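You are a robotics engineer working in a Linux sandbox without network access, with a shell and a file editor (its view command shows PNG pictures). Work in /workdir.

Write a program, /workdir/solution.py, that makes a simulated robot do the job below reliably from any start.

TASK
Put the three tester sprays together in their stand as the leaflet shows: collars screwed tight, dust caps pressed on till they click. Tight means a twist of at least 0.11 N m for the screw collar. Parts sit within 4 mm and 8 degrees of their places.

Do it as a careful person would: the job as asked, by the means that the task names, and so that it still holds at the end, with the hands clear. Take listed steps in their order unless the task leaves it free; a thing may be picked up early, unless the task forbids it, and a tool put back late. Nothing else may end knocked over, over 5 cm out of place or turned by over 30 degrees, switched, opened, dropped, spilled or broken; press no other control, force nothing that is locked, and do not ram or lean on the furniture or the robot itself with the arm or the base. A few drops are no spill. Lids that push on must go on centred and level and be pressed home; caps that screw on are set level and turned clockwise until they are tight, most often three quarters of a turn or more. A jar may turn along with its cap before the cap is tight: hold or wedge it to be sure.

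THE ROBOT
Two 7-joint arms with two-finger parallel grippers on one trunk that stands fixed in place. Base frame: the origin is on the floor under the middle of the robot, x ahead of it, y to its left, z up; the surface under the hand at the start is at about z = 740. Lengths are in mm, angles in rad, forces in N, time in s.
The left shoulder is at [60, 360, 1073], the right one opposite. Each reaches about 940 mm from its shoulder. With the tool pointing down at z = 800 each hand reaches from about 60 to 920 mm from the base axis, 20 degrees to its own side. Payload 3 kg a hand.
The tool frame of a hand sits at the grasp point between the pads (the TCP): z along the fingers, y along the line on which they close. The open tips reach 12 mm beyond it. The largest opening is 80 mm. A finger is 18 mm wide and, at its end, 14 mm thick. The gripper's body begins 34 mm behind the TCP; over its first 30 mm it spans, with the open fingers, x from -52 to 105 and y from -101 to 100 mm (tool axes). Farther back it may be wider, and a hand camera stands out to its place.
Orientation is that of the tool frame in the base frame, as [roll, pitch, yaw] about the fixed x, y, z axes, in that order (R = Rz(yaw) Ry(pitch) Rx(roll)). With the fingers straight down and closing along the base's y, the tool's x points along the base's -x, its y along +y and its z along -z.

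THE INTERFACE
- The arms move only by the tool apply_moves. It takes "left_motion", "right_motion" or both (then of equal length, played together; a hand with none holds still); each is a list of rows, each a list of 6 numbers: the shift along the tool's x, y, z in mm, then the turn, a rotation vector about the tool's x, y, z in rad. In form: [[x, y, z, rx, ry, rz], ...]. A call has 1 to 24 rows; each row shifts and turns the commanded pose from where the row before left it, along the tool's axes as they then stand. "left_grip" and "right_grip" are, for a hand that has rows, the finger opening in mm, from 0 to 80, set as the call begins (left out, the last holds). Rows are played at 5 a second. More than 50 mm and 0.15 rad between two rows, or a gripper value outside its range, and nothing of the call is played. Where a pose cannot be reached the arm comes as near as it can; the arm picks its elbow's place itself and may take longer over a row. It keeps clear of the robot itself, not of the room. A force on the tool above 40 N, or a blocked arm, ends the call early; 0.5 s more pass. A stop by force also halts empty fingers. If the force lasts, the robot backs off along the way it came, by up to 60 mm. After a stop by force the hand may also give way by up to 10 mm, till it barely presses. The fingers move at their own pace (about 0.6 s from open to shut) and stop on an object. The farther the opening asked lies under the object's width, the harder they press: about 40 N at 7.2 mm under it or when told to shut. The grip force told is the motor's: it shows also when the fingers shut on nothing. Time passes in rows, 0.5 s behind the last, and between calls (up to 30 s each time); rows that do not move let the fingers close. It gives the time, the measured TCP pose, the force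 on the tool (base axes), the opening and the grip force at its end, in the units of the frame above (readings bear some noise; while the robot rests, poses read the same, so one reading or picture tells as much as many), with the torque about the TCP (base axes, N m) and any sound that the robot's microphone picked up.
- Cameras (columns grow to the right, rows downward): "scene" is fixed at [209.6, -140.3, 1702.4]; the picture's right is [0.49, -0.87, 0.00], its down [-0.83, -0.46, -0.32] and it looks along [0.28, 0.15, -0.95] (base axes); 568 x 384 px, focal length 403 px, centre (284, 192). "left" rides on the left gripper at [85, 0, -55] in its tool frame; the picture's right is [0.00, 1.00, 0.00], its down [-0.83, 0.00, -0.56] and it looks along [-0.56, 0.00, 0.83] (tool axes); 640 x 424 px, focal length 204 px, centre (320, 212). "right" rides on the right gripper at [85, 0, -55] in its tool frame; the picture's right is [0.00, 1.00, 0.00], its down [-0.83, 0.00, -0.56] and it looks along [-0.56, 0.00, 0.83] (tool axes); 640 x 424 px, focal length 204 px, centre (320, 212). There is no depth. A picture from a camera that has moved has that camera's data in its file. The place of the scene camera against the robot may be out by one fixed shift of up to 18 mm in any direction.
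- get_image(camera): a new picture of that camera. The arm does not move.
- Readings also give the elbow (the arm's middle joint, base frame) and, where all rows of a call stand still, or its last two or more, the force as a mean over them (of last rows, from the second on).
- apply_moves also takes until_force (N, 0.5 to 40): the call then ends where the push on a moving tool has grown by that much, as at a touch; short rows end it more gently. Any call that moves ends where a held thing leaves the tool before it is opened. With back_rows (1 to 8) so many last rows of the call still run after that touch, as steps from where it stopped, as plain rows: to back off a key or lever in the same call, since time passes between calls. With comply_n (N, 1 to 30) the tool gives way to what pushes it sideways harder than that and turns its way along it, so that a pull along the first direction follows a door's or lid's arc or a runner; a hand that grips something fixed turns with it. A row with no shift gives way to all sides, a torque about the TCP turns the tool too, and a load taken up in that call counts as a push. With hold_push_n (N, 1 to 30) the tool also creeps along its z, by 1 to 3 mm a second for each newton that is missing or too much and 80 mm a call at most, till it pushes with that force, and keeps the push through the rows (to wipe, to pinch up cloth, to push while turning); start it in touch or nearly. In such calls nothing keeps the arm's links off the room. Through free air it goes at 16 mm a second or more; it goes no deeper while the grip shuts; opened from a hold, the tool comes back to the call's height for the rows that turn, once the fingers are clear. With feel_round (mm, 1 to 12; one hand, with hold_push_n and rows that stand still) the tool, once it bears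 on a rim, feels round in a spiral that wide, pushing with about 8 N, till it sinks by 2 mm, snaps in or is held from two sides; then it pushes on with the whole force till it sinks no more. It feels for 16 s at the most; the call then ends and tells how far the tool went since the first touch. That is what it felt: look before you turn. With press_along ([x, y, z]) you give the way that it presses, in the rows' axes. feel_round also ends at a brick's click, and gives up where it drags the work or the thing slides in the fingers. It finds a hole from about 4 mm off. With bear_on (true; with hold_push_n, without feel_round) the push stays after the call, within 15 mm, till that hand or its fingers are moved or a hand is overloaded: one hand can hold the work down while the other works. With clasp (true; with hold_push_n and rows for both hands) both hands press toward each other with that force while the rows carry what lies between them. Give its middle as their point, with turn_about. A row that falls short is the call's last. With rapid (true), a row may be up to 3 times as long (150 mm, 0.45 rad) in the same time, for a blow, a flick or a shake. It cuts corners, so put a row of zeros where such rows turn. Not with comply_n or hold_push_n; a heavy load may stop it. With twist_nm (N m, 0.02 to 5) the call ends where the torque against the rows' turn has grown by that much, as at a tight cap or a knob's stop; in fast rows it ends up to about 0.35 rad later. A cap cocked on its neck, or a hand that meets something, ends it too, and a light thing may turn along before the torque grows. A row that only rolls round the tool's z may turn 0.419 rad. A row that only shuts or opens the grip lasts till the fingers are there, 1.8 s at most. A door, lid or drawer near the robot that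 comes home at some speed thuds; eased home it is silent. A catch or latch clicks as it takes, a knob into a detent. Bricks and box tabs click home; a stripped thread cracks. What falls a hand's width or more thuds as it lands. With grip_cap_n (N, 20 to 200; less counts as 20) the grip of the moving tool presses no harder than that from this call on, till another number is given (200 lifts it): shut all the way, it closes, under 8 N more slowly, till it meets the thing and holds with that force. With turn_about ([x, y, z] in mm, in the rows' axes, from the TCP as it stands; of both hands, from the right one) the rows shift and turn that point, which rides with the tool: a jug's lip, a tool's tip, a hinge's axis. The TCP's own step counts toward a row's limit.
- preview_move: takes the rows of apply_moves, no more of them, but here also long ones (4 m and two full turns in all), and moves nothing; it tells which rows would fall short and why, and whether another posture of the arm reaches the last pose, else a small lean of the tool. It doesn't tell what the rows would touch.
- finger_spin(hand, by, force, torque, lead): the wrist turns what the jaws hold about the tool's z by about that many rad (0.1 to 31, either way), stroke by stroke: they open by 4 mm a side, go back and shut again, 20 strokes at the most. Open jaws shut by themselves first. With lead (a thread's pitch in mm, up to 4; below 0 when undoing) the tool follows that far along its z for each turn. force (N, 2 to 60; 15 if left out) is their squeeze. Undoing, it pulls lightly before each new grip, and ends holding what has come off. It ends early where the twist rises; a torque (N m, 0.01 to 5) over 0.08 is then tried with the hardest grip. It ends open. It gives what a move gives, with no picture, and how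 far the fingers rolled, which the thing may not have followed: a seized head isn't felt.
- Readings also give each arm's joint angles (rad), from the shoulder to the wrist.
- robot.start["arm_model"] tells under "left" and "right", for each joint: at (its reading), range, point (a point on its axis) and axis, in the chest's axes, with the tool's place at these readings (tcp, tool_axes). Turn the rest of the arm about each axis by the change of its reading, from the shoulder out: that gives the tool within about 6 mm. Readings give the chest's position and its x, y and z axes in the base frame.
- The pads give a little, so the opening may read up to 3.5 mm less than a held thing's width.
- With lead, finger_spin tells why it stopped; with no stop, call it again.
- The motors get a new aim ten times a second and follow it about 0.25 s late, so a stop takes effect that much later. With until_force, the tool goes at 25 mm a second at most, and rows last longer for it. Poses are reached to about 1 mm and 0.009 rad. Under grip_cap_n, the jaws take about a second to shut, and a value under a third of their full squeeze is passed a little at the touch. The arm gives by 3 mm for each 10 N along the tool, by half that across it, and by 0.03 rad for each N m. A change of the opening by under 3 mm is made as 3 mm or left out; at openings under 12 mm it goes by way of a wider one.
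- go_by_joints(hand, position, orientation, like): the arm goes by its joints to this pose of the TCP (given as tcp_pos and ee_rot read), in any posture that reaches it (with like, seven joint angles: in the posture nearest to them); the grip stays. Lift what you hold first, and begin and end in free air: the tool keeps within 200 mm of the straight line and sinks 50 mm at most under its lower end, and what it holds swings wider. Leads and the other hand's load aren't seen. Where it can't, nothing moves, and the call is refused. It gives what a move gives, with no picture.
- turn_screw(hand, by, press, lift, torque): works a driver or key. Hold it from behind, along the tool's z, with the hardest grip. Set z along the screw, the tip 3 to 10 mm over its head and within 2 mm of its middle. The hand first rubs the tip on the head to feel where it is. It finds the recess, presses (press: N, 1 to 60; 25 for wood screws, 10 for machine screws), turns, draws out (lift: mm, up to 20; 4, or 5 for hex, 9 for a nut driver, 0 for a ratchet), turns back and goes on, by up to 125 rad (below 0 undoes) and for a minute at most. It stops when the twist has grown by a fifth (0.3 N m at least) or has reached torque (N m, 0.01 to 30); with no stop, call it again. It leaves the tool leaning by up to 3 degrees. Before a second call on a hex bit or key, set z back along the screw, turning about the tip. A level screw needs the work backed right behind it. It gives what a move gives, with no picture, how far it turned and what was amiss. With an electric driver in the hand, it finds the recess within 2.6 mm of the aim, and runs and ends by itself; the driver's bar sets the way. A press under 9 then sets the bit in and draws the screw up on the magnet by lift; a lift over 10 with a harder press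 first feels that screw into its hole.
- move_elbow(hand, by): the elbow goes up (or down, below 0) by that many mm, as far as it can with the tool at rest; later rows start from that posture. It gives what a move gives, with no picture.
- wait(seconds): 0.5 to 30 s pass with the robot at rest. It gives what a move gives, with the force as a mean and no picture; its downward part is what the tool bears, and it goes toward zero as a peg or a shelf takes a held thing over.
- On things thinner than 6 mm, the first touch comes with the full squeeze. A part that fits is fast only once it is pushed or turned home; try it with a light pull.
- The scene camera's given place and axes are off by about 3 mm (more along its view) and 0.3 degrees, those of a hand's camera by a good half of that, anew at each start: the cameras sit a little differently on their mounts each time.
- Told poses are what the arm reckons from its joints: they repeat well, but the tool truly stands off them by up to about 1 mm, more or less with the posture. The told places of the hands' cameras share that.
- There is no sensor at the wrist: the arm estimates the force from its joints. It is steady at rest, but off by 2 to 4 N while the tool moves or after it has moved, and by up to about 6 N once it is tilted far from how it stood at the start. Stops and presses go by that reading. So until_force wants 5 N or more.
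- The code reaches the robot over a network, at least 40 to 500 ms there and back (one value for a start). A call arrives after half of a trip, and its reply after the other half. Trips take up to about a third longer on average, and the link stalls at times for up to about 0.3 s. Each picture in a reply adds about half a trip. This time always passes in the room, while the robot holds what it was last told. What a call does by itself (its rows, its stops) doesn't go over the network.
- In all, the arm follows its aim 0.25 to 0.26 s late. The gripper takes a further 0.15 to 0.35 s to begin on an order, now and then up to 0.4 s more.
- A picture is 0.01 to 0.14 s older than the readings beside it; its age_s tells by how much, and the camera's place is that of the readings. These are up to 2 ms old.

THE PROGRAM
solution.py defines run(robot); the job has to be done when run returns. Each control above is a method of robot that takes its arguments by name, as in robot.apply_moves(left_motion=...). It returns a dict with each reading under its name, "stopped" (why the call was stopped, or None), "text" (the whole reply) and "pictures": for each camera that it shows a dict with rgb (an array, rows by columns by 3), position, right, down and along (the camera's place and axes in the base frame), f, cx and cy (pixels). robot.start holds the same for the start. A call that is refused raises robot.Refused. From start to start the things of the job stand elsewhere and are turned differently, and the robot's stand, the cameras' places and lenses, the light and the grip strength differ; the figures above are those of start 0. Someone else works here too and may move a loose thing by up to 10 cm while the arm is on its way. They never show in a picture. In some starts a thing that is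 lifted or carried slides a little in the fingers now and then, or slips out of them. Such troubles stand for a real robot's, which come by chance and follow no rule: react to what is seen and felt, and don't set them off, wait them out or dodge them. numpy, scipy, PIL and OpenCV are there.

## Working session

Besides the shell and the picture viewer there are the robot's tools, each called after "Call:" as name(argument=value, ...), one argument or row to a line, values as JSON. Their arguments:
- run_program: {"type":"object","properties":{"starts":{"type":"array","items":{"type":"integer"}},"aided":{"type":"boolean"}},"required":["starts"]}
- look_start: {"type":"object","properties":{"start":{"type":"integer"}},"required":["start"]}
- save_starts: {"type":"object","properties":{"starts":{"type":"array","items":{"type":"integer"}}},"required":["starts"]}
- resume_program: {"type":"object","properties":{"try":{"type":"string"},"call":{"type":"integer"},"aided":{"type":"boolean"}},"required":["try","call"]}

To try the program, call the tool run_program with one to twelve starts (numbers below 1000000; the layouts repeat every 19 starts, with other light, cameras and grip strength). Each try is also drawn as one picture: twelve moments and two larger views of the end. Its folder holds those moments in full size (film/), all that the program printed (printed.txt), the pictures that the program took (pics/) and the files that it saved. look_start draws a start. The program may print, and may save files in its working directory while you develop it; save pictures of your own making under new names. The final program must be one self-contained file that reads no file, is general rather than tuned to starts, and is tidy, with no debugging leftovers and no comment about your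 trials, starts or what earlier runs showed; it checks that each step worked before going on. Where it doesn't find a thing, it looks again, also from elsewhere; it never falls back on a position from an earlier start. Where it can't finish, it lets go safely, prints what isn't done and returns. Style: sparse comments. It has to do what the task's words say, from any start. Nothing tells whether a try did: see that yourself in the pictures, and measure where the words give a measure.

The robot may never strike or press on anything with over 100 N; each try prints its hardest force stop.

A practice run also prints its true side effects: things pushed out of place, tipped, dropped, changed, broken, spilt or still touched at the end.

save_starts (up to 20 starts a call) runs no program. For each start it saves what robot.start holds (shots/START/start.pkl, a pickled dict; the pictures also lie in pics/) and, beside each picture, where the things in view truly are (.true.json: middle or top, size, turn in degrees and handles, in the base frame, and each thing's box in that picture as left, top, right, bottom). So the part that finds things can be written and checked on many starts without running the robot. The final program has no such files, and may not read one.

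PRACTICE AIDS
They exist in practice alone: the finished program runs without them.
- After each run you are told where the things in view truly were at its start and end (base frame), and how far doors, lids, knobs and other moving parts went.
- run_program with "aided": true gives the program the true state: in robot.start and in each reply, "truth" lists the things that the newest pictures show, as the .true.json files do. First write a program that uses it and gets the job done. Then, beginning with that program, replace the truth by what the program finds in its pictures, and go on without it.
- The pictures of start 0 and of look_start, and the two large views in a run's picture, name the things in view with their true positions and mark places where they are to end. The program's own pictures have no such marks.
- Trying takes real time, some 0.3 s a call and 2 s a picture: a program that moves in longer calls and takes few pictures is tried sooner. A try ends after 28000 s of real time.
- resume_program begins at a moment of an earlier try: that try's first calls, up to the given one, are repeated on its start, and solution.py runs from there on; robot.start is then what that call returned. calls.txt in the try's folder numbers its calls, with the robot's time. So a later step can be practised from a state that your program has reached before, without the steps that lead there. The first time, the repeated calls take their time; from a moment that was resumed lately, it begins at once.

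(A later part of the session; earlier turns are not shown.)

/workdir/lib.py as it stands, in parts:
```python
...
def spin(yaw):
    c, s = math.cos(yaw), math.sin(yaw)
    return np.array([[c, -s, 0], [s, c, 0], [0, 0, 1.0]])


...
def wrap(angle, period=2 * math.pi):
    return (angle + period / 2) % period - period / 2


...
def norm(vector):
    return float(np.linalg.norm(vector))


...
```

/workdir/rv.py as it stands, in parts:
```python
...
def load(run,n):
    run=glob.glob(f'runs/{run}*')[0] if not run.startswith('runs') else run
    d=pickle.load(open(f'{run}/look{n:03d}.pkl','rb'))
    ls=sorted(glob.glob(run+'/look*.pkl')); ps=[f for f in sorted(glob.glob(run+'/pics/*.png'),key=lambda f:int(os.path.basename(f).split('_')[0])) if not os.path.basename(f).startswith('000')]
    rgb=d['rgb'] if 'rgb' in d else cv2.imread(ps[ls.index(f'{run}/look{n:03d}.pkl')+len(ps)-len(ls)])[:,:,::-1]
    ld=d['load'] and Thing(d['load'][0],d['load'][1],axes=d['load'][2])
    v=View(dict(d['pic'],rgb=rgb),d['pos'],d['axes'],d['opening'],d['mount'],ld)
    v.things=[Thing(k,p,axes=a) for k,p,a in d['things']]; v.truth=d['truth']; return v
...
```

Call:
run_program(
  starts=[82,83,84,85,86,87,88,89,90,91,92,93],
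)

```text
start 82: the program ran to its end; ended at 907 s after 470 calls; force stops 0; side effects: none; picture: runs/045_start82/film.png
truly, at the start (base frame, mm): tester stand middle [602.0, 124.0, 758.0], turned -88.0 degrees; purple spray bottle middle [408.0, 38.0, 799.0], turned 51.0 degrees; mist pump middle [510.0, 316.0, 823.0], turned -93.0 degrees; green spray bottle middle [642.0, -64.0, 799.0], turned -157.0 degrees; mist pump middle [558.0, 313.0, 823.0], turned -93.0 degrees; orange spray bottle middle [472.0, -36.0, 799.0], turned 150.0 degrees; mist pump middle [606.0, 310.0, 823.0], turned -93.0 degrees; tester sign middle [481.0, 106.0, 767.0], turned -89.0 degrees; screw collar middle [783.0, 314.0, 752.0], turned 20.0 degrees; dust cap middle [425.0, 293.0, 756.0], turned 150.0 degrees; screw collar middle [420.0, -103.0, 752.0], turned 35.0 degrees; dust cap middle [409.0, 211.0, 756.0], turned 131.0 degrees; screw collar middle [511.0, -120.0, 752.0], turned 38.0 degrees; dust cap middle [731.0, 154.0, 756.0], turned 162.0 degrees; pump holder middle [558.0, 313.0, 801.0], turned -93.0 degrees; laundry bar carton middle [459.0, 415.0, 749.0], turned -90.0 degrees
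truly, at the end (base frame, mm): tester stand middle [602.0, 124.0, 758.0], turned -88.0 degrees; purple spray bottle middle [612.0, 202.0, 809.0], turned 91.0 degrees; green spray bottle middle [615.0, 124.0, 809.0], turned -90.0 degrees; orange spray bottle middle [617.0, 47.0, 809.0], turned 90.0 degrees; tester sign middle [574.0, 123.0, 767.0], turned -88.0 degrees; screw collar middle [617.0, 47.0, 869.0], turned -5.0 degrees; dust cap middle [617.0, 47.0, 889.0], turned 73.0 degrees; screw collar middle [612.0, 202.0, 869.0], turned 38.0 degrees; dust cap middle [615.0, 124.0, 889.0], turned 125.0 degrees; screw collar middle [615.0, 124.0, 869.0], turned 39.0 degrees; dust cap middle [612.0, 202.0, 889.0], turned 137.0 degrees; green mailer right front ear middle [426.0, 592.0, 741.0], turned to -0.0 degrees (shut 90.0, open 0.0); green mailer front wall middle [425.0, 695.0, 741.0], turned to 0.0 degrees (shut 90.0, open 0.0); green mailer right outer wall middle [510.0, 581.0, 741.0], turned to -0.0 degrees (shut 90.0, open 0.0); green mailer right wall top middle [510.0, 547.0, 741.0], turned to 0.0 degrees (shut 90.0, open 0.0); green mailer right inner wall middle [510.0, 514.0, 741.0], turned to 0.0 degrees (shut 90.0, open 0.0)
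truly, parts that move: green mailer right front ear turns from 90 (shut) to 0 (open) degrees: -0 at the start, -0 to -0 on the way, -0 at the end; green mailer front wall turns from 90 (shut) to 0 (open) degrees: 0 at the start, 0 to 0 on the way, 0 at the end; green mailer right outer wall turns from 90 (shut) to 0 (open) degrees: -0 at the start, -0 to -0 on the way, -0 at the end; green mailer right wall top turns from 90 (shut) to 0 (open) degrees: 0 at the start, 0 to 0 on the way, 0 at the end; green mailer right inner wall turns from 90 (shut) to 0 (open) degrees: 0 at the start, 0 to 0 on the way, 0 at the end
Trouble: the left arm was stopped: stopped in row 7 (left hand): the held thing left the tool; the commanded pose is now the measured one.
Trouble: the left arm was stopped: stopped in row 4 (left hand): the held thing left the tool; the commanded pose is now the measured one.
Trouble: the left arm was stopped: stopped in row 4 (left hand): the held thing left the tool; the commanded pose is now the measured one.
All parts are in place.

start 83: the program ran to its end; ended at 787 s after 400 calls; force stops 0; side effects: none; picture: runs/045_start83/film.png
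truly, at the start (base frame, mm): tester stand middle [669.0, 115.0, 758.0], turned -88.0 degrees; purple spray bottle middle [553.0, -92.0, 799.0], turned -74.0 degrees; mist pump middle [624.0, 290.0, 823.0], turned -88.0 degrees; green spray bottle middle [855.0, -108.0, 799.0], turned 44.0 degrees; mist pump middle [672.0, 292.0, 823.0], turned -88.0 degrees; orange spray bottle middle [697.0, -68.0, 799.0], turned 40.0 degrees; mist pump middle [720.0, 293.0, 823.0], turned -88.0 degrees; tester sign middle [555.0, 111.0, 767.0], turned -96.0 degrees; screw collar middle [560.0, 284.0, 752.0], turned 87.0 degrees; dust cap middle [508.0, 292.0, 756.0], turned 179.0 degrees; screw collar middle [448.0, 73.0, 752.0], turned 3.0 degrees; dust cap middle [470.0, -18.0, 756.0], turned 6.0 degrees; screw collar middle [787.0, 153.0, 752.0], turned 176.0 degrees; dust cap middle [454.0, -121.0, 756.0], turned -127.0 degrees; sign holder middle [555.0, 111.0, 749.0], turned -6.0 degrees; laundry bar carton middle [509.0, 415.0, 749.0], turned -90.0 degrees
truly, at the end (base frame, mm): tester stand middle [670.0, 115.0, 758.0], turned -87.0 degrees; purple spray bottle middle [679.0, 193.0, 809.0], turned 92.0 degrees; green spray bottle middle [682.0, 115.0, 809.0], turned 91.0 degrees; orange spray bottle middle [686.0, 37.0, 809.0], turned 92.0 degrees; tester sign middle [642.0, 113.0, 767.0], turned -87.0 degrees; screw collar middle [682.0, 115.0, 869.0], turned -9.0 degrees; dust cap middle [679.0, 193.0, 889.0], turned 172.0 degrees; screw collar middle [686.0, 37.0, 869.0], turned -12.0 degrees; dust cap middle [686.0, 37.0, 889.0], turned 13.0 degrees; screw collar middle [679.0, 193.0, 869.0], turned 151.0 degrees; dust cap middle [682.0, 115.0, 889.0],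 turned -103.0 degrees; green mailer right front ear middle [476.0, 592.0, 741.0], turned to -0.0 degrees (shut 90.0, open 0.0); green mailer front wall middle [475.0, 695.0, 741.0], turned to 0.0 degrees (shut 90.0, open 0.0); green mailer right outer wall middle [560.0, 581.0, 741.0], turned to -0.0 degrees (shut 90.0, open 0.0); green mailer right wall top middle [560.0, 547.0, 741.0], turned to 0.0 degrees (shut 90.0, open 0.0); laundry bar carton middle [509.0, 415.0, 749.0], turned -90.0 degrees
truly, parts that move: green mailer right front ear turns from 90 (shut) to 0 (open) degrees: -0 at the start, -0 to -0 on the way, -0 at the end; green mailer front wall turns from 90 (shut) to 0 (open) degrees: 0 at the start, 0 to 0 on the way, 0 at the end; green mailer right outer wall turns from 90 (shut) to 0 (open) degrees: -0 at the start, -0 to -0 on the way, -0 at the end; green mailer right wall top turns from 90 (shut) to 0 (open) degrees: 0 at the start, 0 to 0 on the way, 0 at the end
All parts are in place.

start 84: the program ran to its end; ended at 874 s after 429 calls; force stops 0; side effects: none; picture: runs/045_start84/film.png
truly, at the start (base frame, mm): tester stand middle [662.0, -88.0, 758.0], turned -90.0 degrees; purple spray bottle middle [648.0, -250.0, 799.0], turned -13.0 degrees; mist pump middle [655.0, 99.0, 823.0], turned -87.0 degrees; green spray bottle middle [727.0, -263.0, 799.0], turned -140.0 degrees; mist pump middle [703.0, 102.0, 823.0], turned -87.0 degrees; orange spray bottle middle [494.0, -272.0, 799.0], turned -108.0 degrees; mist pump middle [751.0, 104.0, 823.0], turned -87.0 degrees; tester sign middle [548.0, -70.0, 767.0], turned -114.0 degrees; screw collar middle [478.0, 117.0, 752.0], turned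 -161.0 degrees; dust cap middle [466.0, -129.0, 756.0], turned 131.0 degrees; screw collar middle [563.0, -217.0, 752.0], turned 22.0 degrees; dust cap middle [804.0, -292.0, 756.0], turned 11.0 degrees; screw collar middle [562.0, 142.0, 752.0], turned 30.0 degrees; dust cap middle [436.0, -196.0, 756.0], turned -90.0 degrees; sign holder middle [548.0, -70.0, 749.0], turned -24.0 degrees; pump holder middle [703.0, 102.0, 801.0], turned -87.0 degrees
truly, at the end (base frame, mm): tester stand middle [662.0, -88.0, 758.0], turned -90.0 degrees; purple spray bottle middle [674.0, -10.0, 809.0], turned 89.0 degrees; mist pump middle [674.0, -10.0, 829.0], turned -92.0 degrees; green spray bottle middle [675.0, -87.0, 809.0], turned -91.0 degrees; mist pump middle [675.0, -88.0, 829.0], turned -96.0 degrees; orange spray bottle middle [675.0, -165.0, 809.0], turned -90.0 degrees; mist pump middle [676.0, -165.0, 829.0], turned -91.0 degrees; tester sign middle [634.0, -88.0, 767.0], turned -90.0 degrees; screw collar middle [674.0, -10.0, 869.0], turned 159.0 degrees; dust cap middle [674.0, -10.0, 889.0], turned 132.0 degrees; screw collar middle [675.0, -165.0, 869.0], turned 35.0 degrees; dust cap middle [675.0, -165.0, 889.0], turned -53.0 degrees; screw collar middle [675.0, -87.0, 869.0], turned 3.0 degrees; dust cap middle [675.0, -87.0, 890.0], turned -89.0 degrees; green mailer left front ear middle [476.0, 598.0, 741.0], turned to -0.0 degrees (shut 90.0, open 0.0); green mailer front wall middle [475.0, 495.0, 741.0], turned to 0.0 degrees (shut 90.0, open 0.0)
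truly, parts that move: green mailer left front ear turns from 90 (shut) to 0 (open) degrees: -0 at the start, -0 to -0 on the way, -0 at the end; green mailer front wall turns from 90 (shut) to 0 (open) degrees: 0 at the start, 0 to 0 on the way, 0 at the end; green mailer right inner wall turns from 90 (shut) to 0 (open) degrees: 0 at the start, 0 to 0 on the way, 0 at the end; green mailer right front ear turns from 90 (shut) to 0 (open) degrees: -0 at the start, -0 to -0 on the way, -0 at the end; green mailer right outer wall turns from 90 (shut) to 0 (open) degrees: -0 at the start, -0 to -0 on the way, -0 at the end
Trouble: the purple did not reach its place.
All parts are in place.

start 85: the program ran to its end; ended at 875 s after 391 calls; force stops 0; side effects: none; picture: runs/045_start85/film.png
truly, at the start (base frame, mm): tester stand middle [699.0, 8.0, 758.0], turned -92.0 degrees; purple spray bottle middle [569.0, 98.0, 799.0], turned 26.0 degrees; mist pump middle [727.0, 174.0, 823.0], turned -89.0 degrees; green spray bottle middle [823.0, -1.0, 799.0], turned 116.0 degrees; mist pump middle [775.0, 175.0, 823.0], turned -89.0 degrees; orange spray bottle middle [791.0, -175.0, 799.0], turned 133.0 degrees; mist pump middle [823.0, 176.0, 823.0], turned -89.0 degrees; tester sign middle [576.0, -45.0, 767.0], turned -108.0 degrees; screw collar middle [808.0, 99.0, 752.0], turned 132.0 degrees; dust cap middle [547.0, 228.0, 756.0], turned 20.0 degrees; screw collar middle [647.0, 236.0, 752.0], turned 109.0 degrees; dust cap middle [555.0, -217.0, 756.0], turned 146.0 degrees; screw collar middle [800.0, 252.0, 752.0], turned 98.0 degrees; dust cap middle [481.0, -72.0, 756.0], turned -48.0 degrees; laundry bar carton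 middle [559.0, 315.0, 749.0], turned -90.0 degrees; green mailer right inner wall middle [610.0, 414.0, 741.0], turned to 0.0 degrees (shut 90.0, open 0.0)
truly, at the end (base frame, mm): tester stand middle [699.0, 8.0, 758.0], turned -92.0 degrees; purple spray bottle middle [714.0, 85.0, 809.0], turned 87.0 degrees; green spray bottle middle [711.0, 8.0, 809.0], turned 87.0 degrees; orange spray bottle middle [709.0, -69.0, 809.0], turned -93.0 degrees; mist pump middle [709.0, -69.0, 829.0], turned -94.0 degrees; tester sign middle [671.0, 9.0, 767.0], turned -92.0 degrees; screw collar middle [711.0, 8.0, 869.0], turned 54.0 degrees; dust cap middle [714.0, 85.0, 889.0], turned 14.0 degrees; screw collar middle [714.0, 85.0, 869.0], turned 58.0 degrees; dust cap middle [709.0, -69.0, 889.0], turned 150.0 degrees; screw collar middle [709.0, -69.0, 869.0], turned 131.0 degrees; dust cap middle [711.0, 8.0, 889.0], turned -39.0 degrees; green mailer front wall middle [525.0, 595.0, 741.0], turned to 0.0 degrees (shut 90.0, open 0.0); green mailer right front ear middle [526.0, 492.0, 741.0], turned to -0.0 degrees (shut 90.0, open 0.0); green mailer left front ear middle [526.0, 698.0, 741.0], turned to -0.0 degrees (shut 90.0, open 0.0); green mailer middle [610.0, 595.0, 741.0], turned -90.0 degrees
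truly, parts that move: green mailer right inner wall turns from 90 (shut) to 0 (open) degrees: 0 at the start, 0 to 0 on the way, 0 at the end; green mailer front wall turns from 90 (shut) to 0 (open) degrees: 0 at the start, 0 to 0 on the way, 0 at the end; green mailer right front ear turns from 90 (shut) to 0 (open) degrees: -0 at the start, -0 to -0 on the way, -0 at the end; green mailer left front ear turns from 90 (shut) to 0 (open) degrees: -0 at the start, -0 to -0 on the way, -0 at the end
All parts are in place.

start 86: the program ran to its end; ended at 835 s after 450 calls; force stops 0; side effects: none; picture: runs/045_start86/film.png
truly, at the start (base frame, mm): tester stand middle [604.0, -30.0, 758.0], turned -91.0 degrees; purple spray bottle middle [729.0, -30.0, 799.0], turned 178.0 degrees; mist pump middle [599.0, 187.0, 823.0], turned -89.0 degrees; green spray bottle middle [710.0, -152.0, 799.0], turned 97.0 degrees; mist pump middle [647.0, 188.0, 823.0], turned -89.0 degrees; orange spray bottle middle [421.0, 77.0, 799.0], turned -146.0 degrees; mist pump middle [695.0, 189.0, 823.0], turned -89.0 degrees; tester sign middle [507.0, 18.0, 767.0], turned -92.0 degrees; screw collar middle [452.0, 148.0, 752.0], turned -76.0 degrees; dust cap middle [763.0, -209.0, 756.0], turned -165.0 degrees; screw collar middle [494.0, 222.0, 752.0], turned 61.0 degrees; dust cap middle [435.0, -43.0, 756.0], turned -134.0 degrees; screw collar middle [434.0, -121.0, 752.0], turned 170.0 degrees; dust cap middle [503.0, -205.0, 756.0], turned -105.0 degrees; pump holder middle [647.0, 188.0, 801.0], turned -89.0 degrees; tester spray leaflet middle [888.0, 56.0, 873.0], turned -94.0 degrees
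truly, at the end (base frame, mm): tester stand middle [605.0, -30.0, 758.0], turned -91.0 degrees; purple spray bottle middle [619.0, 47.0, 809.0], turned -92.0 degrees; mist pump middle [620.0, 47.0, 829.0], turned -91.0 degrees; green spray bottle middle [618.0, -31.0, 809.0], turned 88.0 degrees; mist pump middle [618.0, -30.0, 829.0], turned -94.0 degrees; orange spray bottle middle [616.0, -108.0, 809.0], turned -93.0 degrees; mist pump middle [616.0, -108.0, 829.0], turned -93.0 degrees; tester sign middle [578.0, -30.0, 767.0], turned -91.0 degrees; screw collar middle [619.0, 47.0, 869.0], turned -88.0 degrees; dust cap middle [618.0, -31.0, 889.0], turned -136.0 degrees; screw collar middle [618.0, -31.0, 869.0], turned 29.0 degrees; dust cap middle [619.0, 47.0, 889.0], turned -136.0 degrees; screw collar middle [616.0, -108.0, 869.0], turned -178.0 degrees; dust cap middle [616.0, -108.0, 889.0], turned -107.0 degrees; green mailer front wall middle [425.0, 595.0, 741.0], turned to 0.0 degrees (shut 90.0, open 0.0); green mailer right front ear middle [426.0, 492.0, 741.0], turned to -0.0 degrees (shut 90.0, open 0.0)
truly, parts that move: green mailer front wall turns from 90 (shut) to 0 (open) degrees: 0 at the start, 0 to 0 on the way, 0 at the end; green mailer right front ear turns from 90 (shut) to 0 (open) degrees: -0 at the start, -0 to -0 on the way, -0 at the end
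Trouble: the collar is not where it was.
All parts are in place.

start 87: the program ran to its end; ended at 736 s after 401 calls; force stops 0; side effects: none; picture: runs/045_start87/film.png
truly, at the start (base frame, mm): tester stand middle [789.0, 71.0, 758.0], turned 81.0 degrees; purple spray bottle middle [739.0, -143.0, 799.0], turned 133.0 degrees; mist pump middle [739.0, 265.0, 823.0], turned -77.0 degrees; green spray bottle middle [865.0, -131.0, 799.0], turned -27.0 degrees; mist pump middle [785.0, 276.0, 823.0], turned -77.0 degrees; orange spray bottle middle [618.0, -130.0, 799.0], turned 93.0 degrees; mist pump middle [832.0, 286.0, 823.0], turned -77.0 degrees; tester sign middle [678.0, 68.0, 767.0], turned -78.0 degrees; screw collar middle [640.0, 305.0, 752.0], turned 72.0 degrees; dust cap middle [537.0, 287.0, 756.0], turned 32.0 degrees; screw collar middle [571.0, -38.0, 752.0], turned 4.0 degrees; dust cap middle [543.0, 58.0, 756.0], turned 153.0 degrees; screw collar middle [591.0, 153.0, 752.0], turned -1.0 degrees; dust cap middle [601.0, 84.0, 756.0], turned 173.0 degrees; laundry bar carton middle [609.0, 365.0, 749.0], turned -90.0 degrees; pump holder middle [785.0, 276.0, 801.0], turned -77.0 degrees
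truly, at the end (base frame, mm): tester stand middle [788.0, 71.0, 758.0], turned 80.0 degrees; purple spray bottle middle [763.0, -4.0, 809.0], turned -101.0 degrees; green spray bottle middle [775.0, 73.0, 809.0], turned -100.0 degrees; orange spray bottle middle [789.0, 150.0, 809.0], turned -99.0 degrees; tester sign middle [815.0, 66.0, 767.0], turned -100.0 degrees; screw collar middle [789.0, 150.0, 869.0], turned 65.0 degrees; dust cap middle [775.0, 73.0, 889.0], turned 22.0 degrees; screw collar middle [763.0, -4.0, 869.0], turned -12.0 degrees; dust cap middle [763.0, -4.0, 889.0], turned 150.0 degrees; screw collar middle [775.0, 73.0, 869.0], turned -34.0 degrees; dust cap middle [789.0, 150.0, 889.0], turned 167.0 degrees; green mailer right front ear middle [576.0, 542.0, 741.0], turned to -0.0 degrees (shut 90.0, open 0.0); green mailer front wall middle [575.0, 645.0, 741.0], turned to 0.0 degrees (shut 90.0, open 0.0)
truly, parts that move: green mailer right front ear turns from 90 (shut) to 0 (open) degrees: -0 at the start, -0 to -0 on the way, -0 at the end; green mailer front wall turns from 90 (shut) to 0 (open) degrees: 0 at the start, 0 to 0 on the way, 0 at the end; green mailer right inner wall turns from 90 (shut) to 0 (open) degrees: 0 at the start, 0 to 0 on the way, 0 at the end
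All parts are in place.

start 88: the program ran to its end; ended at 894 s after 518 calls; force stops 0; side effects: none; picture: runs/045_start88/film.png
truly, at the start (base frame, mm): tester stand middle [610.0, -129.0, 758.0], turned -98.0 degrees; purple spray bottle middle [742.0, -312.0, 799.0], turned 46.0 degrees; mist pump middle [576.0, 129.0, 823.0], turned -110.0 degrees; green spray bottle middle [708.0, -43.0, 799.0], turned 88.0 degrees; mist pump middle [621.0, 112.0, 823.0], turned -110.0 degrees; orange spray bottle middle [644.0, -313.0, 799.0], turned -111.0 degrees; mist pump middle [666.0, 96.0, 823.0], turned -110.0 degrees; tester sign middle [489.0, -31.0, 767.0], turned -98.0 degrees; screw collar middle [503.0, -262.0, 752.0], turned -117.0 degrees; dust cap middle [458.0, 96.0, 756.0], turned 158.0 degrees; screw collar middle [390.0, -290.0, 752.0], turned 146.0 degrees; dust cap middle [388.0, 6.0, 756.0], turned 141.0 degrees; screw collar middle [496.0, -157.0, 752.0], turned 66.0 degrees; dust cap middle [423.0, -95.0, 756.0], turned -17.0 degrees; pump holder middle [621.0, 112.0, 801.0], turned -110.0 degrees; cistern blocks carton middle [599.0, 215.0, 749.0], turned -90.0 degrees
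truly, at the end (base frame, mm): tester stand middle [611.0, -129.0, 758.0], turned -98.0 degrees; purple spray bottle middle [634.0, -53.0, 809.0], turned 81.0 degrees; mist pump middle [635.0, -53.0, 829.0], turned -99.0 degrees; green spray bottle middle [623.0, -131.0, 809.0], turned 80.0 degrees; mist pump middle [622.0, -130.0, 829.0], turned -98.0 degrees; orange spray bottle middle [613.0, -207.0, 809.0], turned -99.0 degrees; mist pump middle [613.0, -208.0, 829.0], turned -100.0 degrees; tester sign middle [583.0, -125.0, 767.0], turned -98.0 degrees; screw collar middle [634.0, -53.0, 869.0], turned -161.0 degrees; dust cap middle [613.0, -207.0, 889.0], turned 156.0 degrees; screw collar middle [623.0, -131.0, 869.0], turned 116.0 degrees; dust cap middle [622.0, -130.0, 890.0], turned 132.0 degrees; screw collar middle [613.0, -207.0, 869.0], turned 123.0 degrees; dust cap middle [634.0, -53.0, 889.0], turned -20.0 degrees; green mailer front wall middle [425.0, 495.0, 741.0], turned to 0.0 degrees (shut 90.0, open 0.0); green mailer left outer wall middle [509.0, 609.0, 741.0], turned to -0.0 degrees (shut 90.0, open 0.0)
truly, parts that move: green mailer left front ear turns from 90 (shut) to 0 (open) degrees: -0 at the start, -0 to -0 on the way, -0 at the end; green mailer front wall turns from 90 (shut) to 0 (open) degrees: 0 at the start, 0 to 0 on the way, 0 at the end; green mailer left outer wall turns from 90 (shut) to 0 (open) degrees: -0 at the start, -0 to -0 on the way, -0 at the end
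Trouble: the right arm was stopped: stopped in row 2 (right hand): the held thing left the tool; the commanded pose is now the measured one.
All parts are in place.

start 89: the program ran to its end; ended at 790 s after 467 calls; force stops 0; side effects: none; picture: runs/045_start89/film.png
truly, at the start (base frame, mm): tester stand middle [620.0, -102.0, 758.0], turned -96.0 degrees; purple spray bottle middle [456.0, -79.0, 799.0], turned -83.0 degrees; mist pump middle [568.0, 136.0, 823.0], turned -90.0 degrees; green spray bottle middle [400.0, -232.0, 799.0], turned -89.0 degrees; mist pump middle [616.0, 137.0, 823.0], turned -90.0 degrees; orange spray bottle middle [699.0, -281.0, 799.0], turned 75.0 degrees; mist pump middle [664.0, 137.0, 823.0], turned -90.0 degrees; tester sign middle [519.0, -91.0, 767.0], turned -93.0 degrees; screw collar middle [559.0, 57.0, 752.0], turned 161.0 degrees; dust cap middle [465.0, -266.0, 756.0], turned -32.0 degrees; screw collar middle [382.0, -134.0, 752.0], turned 132.0 degrees; dust cap middle [448.0, 149.0, 756.0], turned 86.0 degrees; screw collar middle [481.0, 89.0, 752.0], turned 120.0 degrees; dust cap middle [599.0, -319.0, 756.0], turned -124.0 degrees; pump holder middle [616.0, 137.0, 801.0], turned -90.0 degrees; laundry bar carton middle [459.0, 215.0, 749.0], turned -90.0 degrees
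truly, at the end (base frame, mm): tester stand middle [621.0, -102.0, 758.0], turned -96.0 degrees; purple spray bottle middle [641.0, -26.0, 809.0], turned -97.0 degrees; mist pump middle [641.0, -25.0, 829.0], turned -99.0 degrees; green spray bottle middle [633.0, -104.0, 809.0], turned -98.0 degrees; mist pump middle [632.0, -104.0, 829.0], turned -93.0 degrees; orange spray bottle middle [625.0, -181.0, 809.0], turned 84.0 degrees; mist pump middle [625.0, -182.0, 829.0], turned -97.0 degrees; tester sign middle [593.0, -99.0, 767.0], turned -96.0 degrees; screw collar middle [625.0, -181.0, 869.0], turned 66.0 degrees; dust cap middle [641.0, -26.0, 889.0], turned -22.0 degrees; screw collar middle [641.0, -26.0, 869.0], turned 124.0 degrees; dust cap middle [625.0, -181.0, 889.0], turned 70.0 degrees; screw collar middle [633.0, -104.0, 869.0], turned 55.0 degrees; dust cap middle [633.0, -104.0, 889.0], turned -120.0 degrees; green mailer left front ear middle [426.0, 598.0, 741.0], turned to -0.0 degrees (shut 90.0, open 0.0); green mailer front wall middle [425.0, 495.0, 741.0], turned to 0.0 degrees (shut 90.0, open 0.0)
truly, parts that move: green mailer left front ear turns from 90 (shut) to 0 (open) degrees: -0 at the start, -0 to -0 on the way, -0 at the end; green mailer front wall turns from 90 (shut) to 0 (open) degrees: 0 at the start, 0 to 0 on the way, 0 at the end
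All parts are in place.

start 90: the program ran to its end; ended at 1088 s after 429 calls; force stops 0; side effects: none; picture: runs/045_start90/film.png
truly, at the start (base frame, mm): tester stand middle [655.0, -66.0, 758.0], turned -91.0 degrees; purple spray bottle middle [537.0, -273.0, 799.0], turned 116.0 degrees; mist pump middle [628.0, 105.0, 823.0], turned -85.0 degrees; green spray bottle middle [795.0, -299.0, 799.0], turned -144.0 degrees; mist pump middle [676.0, 109.0, 823.0], turned -85.0 degrees; orange spray bottle middle [487.0, -177.0, 799.0], turned 130.0 degrees; mist pump middle [724.0, 113.0, 823.0], turned -85.0 degrees; tester sign middle [527.0, -26.0, 767.0], turned -98.0 degrees; screw collar middle [771.0, 15.0, 752.0], turned 43.0 degrees; dust cap middle [626.0, -272.0, 756.0], turned 106.0 degrees; screw collar middle [553.0, 104.0, 752.0], turned -24.0 degrees; dust cap middle [564.0, -177.0, 756.0], turned 123.0 degrees; screw collar middle [630.0, 207.0, 752.0], turned -85.0 degrees; dust cap middle [432.0, -245.0, 756.0], turned -141.0 degrees; pump holder middle [676.0, 109.0, 801.0], turned -85.0 degrees; laundry bar carton middle [509.0, 265.0, 749.0], turned -90.0 degrees
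truly, at the end (base frame, mm): tester stand middle [656.0, -66.0, 758.0], turned -91.0 degrees; purple spray bottle middle [670.0, 11.0, 809.0], turned 89.0 degrees; green spray bottle middle [668.0, -66.0, 809.0], turned -92.0 degrees; orange spray bottle middle [668.0, -144.0, 809.0], turned 88.0 degrees; mist pump middle [668.0, -144.0, 829.0], turned -93.0 degrees; tester sign middle [628.0, -65.0, 767.0], turned -91.0 degrees; screw collar middle [668.0, -66.0, 869.0], turned 13.0 degrees; dust cap middle [668.0, -144.0, 889.0], turned 110.0 degrees; screw collar middle [670.0, 11.0, 869.0], turned -61.0 degrees; dust cap middle [670.0, 11.0, 889.0], turned 117.0 degrees; screw collar middle [668.0, -144.0, 869.0], turned -78.0 degrees; dust cap middle [668.0, -66.0, 889.0], turned -126.0 degrees; green mailer right front ear middle [476.0, 442.0, 741.0], turned to -0.0 degrees (shut 90.0, open 0.0); green mailer right outer wall middle [559.0, 432.0, 741.0], turned to -0.0 degrees (shut 90.0, open 0.0); green mailer right wall top middle [559.0, 398.0, 741.0], turned to 0.0 degrees (shut 90.0, open 0.0)
truly, parts that move: green mailer front wall turns from 90 (shut) to 0 (open) degrees: 0 at the start, 0 to 0 on the way, 0 at the end; green mailer left front ear turns from 90 (shut) to 0 (open) degrees: -0 at the start, -0 to -0 on the way, -0 at the end; green mailer right front ear turns from 90 (shut) to 0 (open) degrees: -0 at the start, -0 to -0 on the way, -0 at the end; green mailer left outer wall turns from 90 (shut) to 0 (open) degrees: -0 at the start, -0 to -0 on the way, -0 at the end; green mailer right outer wall turns from 90 (shut) to 0 (open) degrees: -0 at the start, -0 to -0 on the way, -0 at the end; green mailer right wall top turns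 from 90 (shut) to 0 (open) degrees: 0 at the start, 0 to 0 on the way, 0 at the end
Trouble: the purple did not reach its place.
All parts are in place.

start 91: the program ran to its end; ended at 781 s after 457 calls; force stops 0; side effects: none; picture: runs/045_start91/film.png
truly, at the start (base frame, mm): tester stand middle [556.0, -46.0, 758.0], turned -89.0 degrees; purple spray bottle middle [670.0, -170.0, 799.0], turned -162.0 degrees; mist pump middle [549.0, 164.0, 823.0], turned -105.0 degrees; green spray bottle middle [599.0, -279.0, 799.0], turned 108.0 degrees; mist pump middle [595.0, 152.0, 823.0], turned -105.0 degrees; orange spray bottle middle [460.0, -207.0, 799.0], turned 69.0 degrees; mist pump middle [642.0, 140.0, 823.0], turned -105.0 degrees; tester sign middle [466.0, -13.0, 767.0], turned -86.0 degrees; screw collar middle [328.0, -80.0, 752.0], turned -18.0 degrees; dust cap middle [375.0, -13.0, 756.0], turned 40.0 degrees; screw collar middle [390.0, -205.0, 752.0], turned 139.0 degrees; dust cap middle [508.0, -274.0, 756.0], turned -38.0 degrees; screw collar middle [417.0, 106.0, 752.0], turned 37.0 degrees; dust cap middle [450.0, -291.0, 756.0], turned -24.0 degrees; pump holder middle [595.0, 152.0, 801.0], turned -105.0 degrees; cistern blocks carton middle [549.0, 265.0, 749.0], turned -90.0 degrees
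truly, at the end (base frame, mm): tester stand middle [558.0, -46.0, 758.0], turned -88.0 degrees; purple spray bottle middle [567.0, 32.0, 809.0], turned -88.0 degrees; mist pump middle [567.0, 33.0, 829.0], turned -88.0 degrees; green spray bottle middle [570.0, -46.0, 809.0], turned 93.0 degrees; mist pump middle [570.0, -46.0, 829.0], turned -88.0 degrees; orange spray bottle middle [574.0, -124.0, 809.0], turned 91.0 degrees; mist pump middle [574.0, -124.0, 829.0], turned -97.0 degrees; tester sign middle [530.0, -47.0, 767.0], turned -88.0 degrees; screw collar middle [574.0, -124.0, 869.0], turned -8.0 degrees; dust cap middle [567.0, 33.0, 890.0], turned 40.0 degrees; screw collar middle [567.0, 32.0, 869.0], turned 98.0 degrees; dust cap middle [570.0, -46.0, 889.0], turned -16.0 degrees; screw collar middle [570.0, -46.0, 869.0], turned 42.0 degrees; dust cap middle [574.0, -124.0, 889.0], turned -13.0 degrees; green mailer front wall middle [375.0, 545.0, 741.0], turned to 0.0 degrees (shut 90.0, open 0.0); green mailer left front ear middle [376.0, 648.0, 741.0], turned to -0.0 degrees (shut 90.0, open 0.0)
truly, parts that move: green mailer front wall turns from 90 (shut) to 0 (open) degrees: 0 at the start, 0 to 0 on the way, 0 at the end; green mailer left front ear turns from 90 (shut) to 0 (open) degrees: -0 at the start, -0 to -0 on the way, -0 at the end
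Trouble: the left arm was stopped: stopped in row 6 (left hand): the held thing left the tool; the commanded pose is now the measured one.
All parts are in place.

start 92: the program ran to its end; ended at 821 s after 386 calls; force stops 0; side effects: none; picture: runs/045_start92/film.png
truly, at the start (base frame, mm): tester stand middle [699.0, 102.0, 758.0], turned -87.0 degrees; purple spray bottle middle [536.0, -99.0, 799.0], turned 85.0 degrees; mist pump middle [646.0, 318.0, 823.0], turned -86.0 degrees; green spray bottle middle [725.0, -115.0, 799.0], turned -76.0 degrees; mist pump middle [694.0, 322.0, 823.0], turned -86.0 degrees; orange spray bottle middle [648.0, -106.0, 799.0], turned 169.0 degrees; mist pump middle [742.0, 325.0, 823.0], turned -86.0 degrees; tester sign middle [577.0, 129.0, 767.0], turned -64.0 degrees; screw collar middle [565.0, 284.0, 752.0], turned 48.0 degrees; dust cap middle [793.0, -106.0, 756.0], turned -26.0 degrees; screw collar middle [820.0, 42.0, 752.0], turned 30.0 degrees; dust cap middle [483.0, -122.0, 756.0], turned -22.0 degrees; screw collar middle [802.0, 187.0, 752.0], turned -113.0 degrees; dust cap middle [499.0, 133.0, 756.0], turned -162.0 degrees; pump holder middle [694.0, 322.0, 801.0], turned -86.0 degrees; laundry bar carton middle [559.0, 415.0, 749.0], turned -90.0 degrees
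truly, at the end (base frame, mm): tester stand middle [700.0, 102.0, 758.0], turned -87.0 degrees; purple spray bottle middle [708.0, 180.0, 809.0], turned 91.0 degrees; green spray bottle middle [713.0, 103.0, 809.0], turned -88.0 degrees; orange spray bottle middle [718.0, 25.0, 809.0], turned -87.0 degrees; mist pump middle [717.0, 25.0, 829.0], turned -86.0 degrees; tester sign middle [673.0, 100.0, 767.0], turned -87.0 degrees; screw collar middle [718.0, 25.0, 869.0], turned -52.0 degrees; dust cap middle [718.0, 25.0, 889.0], turned -11.0 degrees; screw collar middle [713.0, 103.0, 869.0], turned 7.0 degrees; dust cap middle [713.0, 103.0, 889.0], turned -25.0 degrees; screw collar middle [708.0, 180.0, 869.0], turned -155.0 degrees; dust cap middle [708.0, 180.0, 889.0], turned -174.0 degrees; green mailer right front ear middle [526.0, 592.0, 741.0], turned to -0.0 degrees (shut 90.0, open 0.0); green mailer front wall middle [525.0, 695.0, 741.0], turned to 0.0 degrees (shut 90.0, open 0.0); laundry bar carton middle [559.0, 415.0, 749.0], turned -90.0 degrees; green mailer right outer wall middle [610.0, 581.0, 741.0], turned to -0.0 degrees (shut 90.0, open 0.0)
truly, parts that move: green mailer right front ear turns from 90 (shut) to 0 (open) degrees: -0 at the start, -0 to -0 on the way, -0 at the end; green mailer front wall turns from 90 (shut) to 0 (open) degrees: 0 at the start, 0 to 0 on the way, 0 at the end; green mailer right outer wall turns from 90 (shut) to 0 (open) degrees: -0 at the start, -0 to -0 on the way, -0 at the end
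All parts are in place.

start 93: the program ran to its end; ended at 872 s after 437 calls; force stops 0; side effects: none; picture: runs/045_start93/film.png
truly, at the start (base frame, mm): tester stand middle [725.0, 23.0, 758.0], turned -89.0 degrees; purple spray bottle middle [649.0, -252.0, 799.0], turned 168.0 degrees; mist pump middle [672.0, 192.0, 823.0], turned -90.0 degrees; green spray bottle middle [670.0, -157.0, 799.0], turned -20.0 degrees; mist pump middle [720.0, 192.0, 823.0], turned -90.0 degrees; orange spray bottle middle [514.0, -50.0, 799.0], turned 1.0 degrees; mist pump middle [768.0, 192.0, 823.0], turned -90.0 degrees; tester sign middle [612.0, -5.0, 767.0], turned -99.0 degrees; screw collar middle [572.0, 151.0, 752.0], turned 51.0 degrees; dust cap middle [840.0, 183.0, 756.0], turned 170.0 degrees; screw collar middle [592.0, 239.0, 752.0], turned -147.0 degrees; dust cap middle [541.0, -129.0, 756.0], turned -104.0 degrees; screw collar middle [840.0, 8.0, 752.0], turned -133.0 degrees; dust cap middle [516.0, -187.0, 756.0], turned -172.0 degrees; pump holder middle [720.0, 192.0, 801.0], turned -90.0 degrees; cistern blocks carton middle [699.0, 315.0, 749.0], turned -90.0 degrees
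truly, at the end (base frame, mm): tester stand middle [726.0, 23.0, 758.0], turned -88.0 degrees; purple spray bottle middle [737.0, 101.0, 809.0], turned -90.0 degrees; green spray bottle middle [739.0, 23.0, 809.0], turned -89.0 degrees; orange spray bottle middle [741.0, -54.0, 809.0], turned 90.0 degrees; mist pump middle [741.0, -54.0, 829.0], turned -90.0 degrees; tester sign middle [699.0, 22.0, 767.0], turned -88.0 degrees; screw collar middle [739.0, 23.0, 869.0], turned 12.0 degrees; dust cap middle [737.0, 101.0, 889.0], turned 164.0 degrees; screw collar middle [741.0, -54.0, 869.0], turned -129.0 degrees; dust cap middle [741.0, -54.0, 889.0], turned -107.0 degrees; screw collar middle [737.0, 101.0, 869.0], turned -27.0 degrees; dust cap middle [739.0, 23.0, 889.0], turned -136.0 degrees; green mailer front wall middle [525.0, 595.0, 741.0], turned to 0.0 degrees (shut 90.0, open 0.0); green mailer right front ear middle [526.0, 492.0, 741.0], turned to -0.0 degrees (shut 90.0, open 0.0); green mailer left front ear middle [526.0, 698.0, 741.0], turned to -0.0 degrees (shut 90.0, open 0.0); green mailer middle [610.0, 595.0, 741.0], turned -90.0 degrees
truly, parts that move: green mailer front wall turns from 90 (shut) to 0 (open) degrees: 0 at the start, 0 to 0 on the way, 0 at the end; green mailer right front ear turns from 90 (shut) to 0 (open) degrees: -0 at the start, -0 to -0 on the way, -0 at the end; green mailer left front ear turns from 90 (shut) to 0 (open) degrees: -0 at the start, -0 to -0 on the way, -0 at the end
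All parts are in place.
```

```bash
cd /workdir && export OMP_NUM_THREADS=1 && python3 - <<'E'
import numpy as np
from lib import spin,wrap
D={72:[(556,-46,-89),(567,31,-90),(569,-46,-89),(571,-123,92),(529,-47,-88)],
73:[(700,102,-87),(708,180,92),(712,102,-88),(718,25,-87),(672,100,-87)],
74:[(726,23,-88),(736,101,-90),(739,24,-88),(740,-55,89),(698,22,-88)],
75:[(629,-12,-87),(637,66,-88),(641,-11,-87),(646,-89,-88),(601,-14,-87)],
76:[(630,16,86),(613,-61,85),(617,16,-95),(623,95,87),(658,14,-94)],
77:[(717,-26,-94),(735,51,-94),(730,-26,85),(725,-104,-92),(690,-24,-94)],
78:[(656,-72,-92),(670,6,-93),(669,-72,87),(666,-151,-92),(629,-71,-92)],
79:[(702,2,-93),(720,80,85),(714,1,-95),(711,-76,-94),(675,3,-94)],
80:[(682,-91,-105),(714,-18,74),(694,-94,-106),(674,-169,80),(655,-84,-105)],
81:[(555,-8,-84),(559,70,95),(568,-7,95),(576,-85,95),(528,-12,-84)],
82:[(602,124,-88),(612,202,91),(615,124,-90),(617,47,90),(574,123,-88)],
83:[(670,115,-87),(679,193,92),(682,115,91),(686,37,92),(642,113,-87)],
84:[(662,-88,-90),(674,-10,89),(675,-87,-91),(675,-165,-90),(634,-88,-90)],
85:[(699,8,-92),(714,85,87),(711,8,87),(709,-69,-93),(671,9,-92)],
86:[(605,-30,-91),(619,47,-92),(618,-31,88),(616,-108,-93),(578,-30,-91)],
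87:[(788,71,80),(763,-4,-101),(775,73,-100),(789,150,-99),(815,66,-100)],
88:[(611,-129,-98),(634,-53,81),(623,-131,80),(613,-207,-99),(583,-125,-98)],
89:[(621,-102,-96),(641,-26,-97),(633,-104,-98),(625,-181,84),(593,-99,-96)],
90:[(656,-66,-91),(670,11,89),(668,-66,-92),(668,-144,88),(628,-65,-91)],
91:[(558,-46,-88),(567,32,-88),(570,-46,93),(574,-124,91),(530,-47,-88)],
92:[(700,102,-87),(708,180,91),(713,103,-88),(718,25,-87),(673,100,-87)],
93:[(726,23,-88),(737,101,-90),(739,23,-89),(741,-54,90),(699,22,-88)]}
for k,(s,*P) in D.items():
    R=spin(np.radians(s[2]))[:2,:2]
    d=[np.linalg.norm(np.array(p[:2])-s[:2]-R@g) for p,g in zip(P,[(-78,12.6),(0,12.6),(78,12.6),(0,-27.5)])]
    print(k,'mm',np.round(d,1),'deg',[int(wrap(p[2]-s[2],180)) for p in P])
import cv2,glob
ims=[]
for s in range(82,94):
    im=cv2.imread(sorted(glob.glob(f'runs/045_start{s}/film/*.png'))[-1]); im=cv2.resize(im,(568,384))[20:330,90:480]; cv2.putText(im,str(s),(5,25),0,1,(0,0,255),2); ims.append(im)
cv2.imwrite('v/a.png',np.vstack([np.hstack(ims[i:i+4]) for i in (0,4,8)]))
E
```

```text
72 mm [1.2 0.5 1.3 0.7] deg [-1, 0, 1, 1]
73 mm [0.7 0.9 1.4 0.8] deg [-1, -1, 0, 0]
74 mm [0.4 0.7 1.4 0.5] deg [-2, 0, -3, 0]
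75 mm [0.7 0.7 0.4 0.8] deg [-1, 0, -1, 0]
76 mm [1.  1.  0.3 0.6] deg [-1, -1, 1, 0]
77 mm [0.1 1.  1.1 0.4] deg [0, -1, 2, 0]
78 mm [1.4 0.6 0.6 0.5] deg [-1, -1, 0, 0]
79 mm [1.5 0.7 0.7 0.6] deg [-2, -2, -1, -1]
80 mm [1.  0.3 0.6 0.5] deg [-1, -1, 5, 0]
81 mm [1.  0.6 0.8 1.2] deg [-1, -1, -1, 0]
82 mm [0.4 0.6 0.6 0.5] deg [-1, -2, -2, 0]
83 mm [0.7 0.9 1.  0.8] deg [-1, -2, -1, 0]
84 mm [0.6 1.1 1.1 0.5] deg [-1, -1, 0, 0]
85 mm [0.6 0.7 1.4 0.5] deg [-1, -1, -1, 0]
86 mm [0.8 0.9 0.3 0.7] deg [-1, -1, -2, 0]
87 mm [1.  0.6 0.1 0.2] deg [-1, 0, 1, 0]
88 mm [0.6 0.5 1.1 0.8] deg [-1, -2, -1, 0]
89 mm [0.7 0.9 0.4 0.7] deg [-1, -2, 0, 0]
90 mm [0.8 0.6 0.8 0.7] deg [0, -1, -1, 0]
91 mm [1.  0.7 0.8 0.5] deg [0, 1, -1, 0]
92 mm [0.7 0.5 1.4 0.7] deg [-2, -1, 0, 0]
93 mm [1.2 0.6 0.6 0.5] deg [-2, -1, -2, 0]
```

View /workdir/v/a.png

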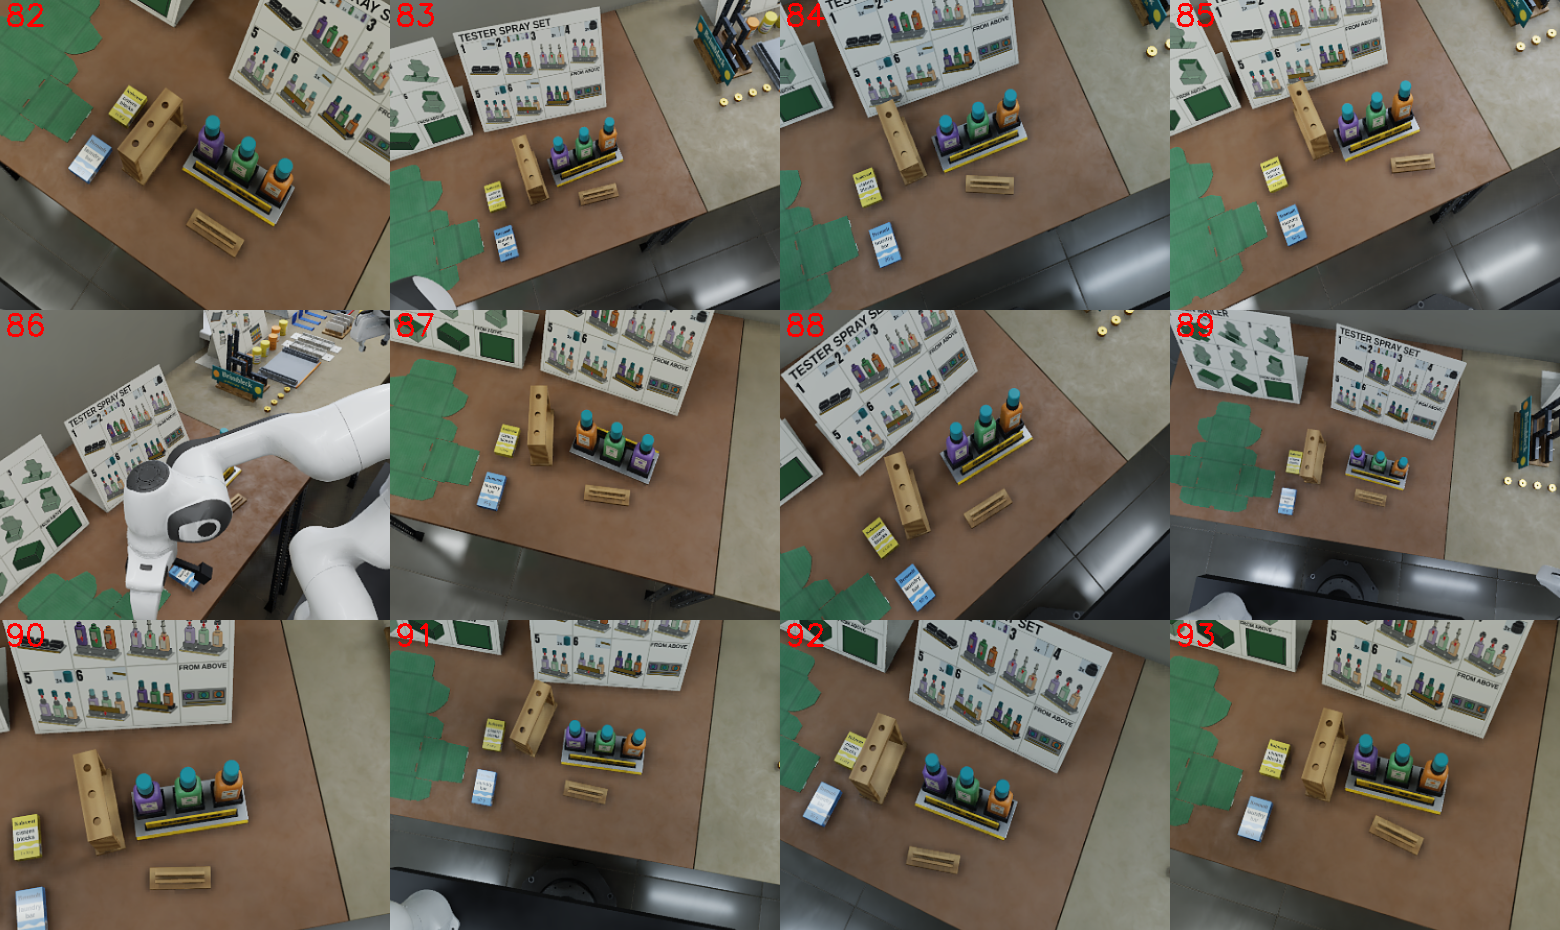

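```bash
cd /workdir && cat > tr.py <<'E'
import json,glob,cv2,numpy as np,sys,os
def around(run,back):
    fs=sorted([f for f in glob.glob(f'runs/{run}/pics/*.json') if not os.path.basename(f).startswith('000')],key=lambda f:int(os.path.basename(f).split('_')[0]))
    P=[json.load(open(f))['position'] for f in fs]
    out=[]
    for i,p in enumerate(P):
        if i>6 and abs(p[2]-1100)<4 and abs(p[0]-316)<6 and not (abs(P[i-1][2]-1100)<4 and abs(P[i-3][0]-316)<6):
            out.append([fs[j] for j in [i-k for k in back]])
    return out
rows=[]
for run in sys.argv[2:]:
    for fs in around(run,eval(sys.argv[1])):
        ims=[]
        for f in fs:
            im=cv2.resize(cv2.imread(f[:-5]+'.png'),(400,265),interpolation=cv2.INTER_AREA); cv2.putText(im,run[-2:]+' '+os.path.basename(f)[:5],(5,20),0,0.7,(0,0,255),2); ims.append(im)
        rows.append(np.hstack(ims))
cv2.imwrite('v/a.png',np.vstack(rows)); print(len(rows))
E
python3 tr.py "(2,1,0,-1)" 045_start82 045_start88 045_start91 045_start86; cp v/a.png v/b.png; python3 tr.py "(3,2,1,-1)" 045_start84 045_start90
```

```text
6
2
```

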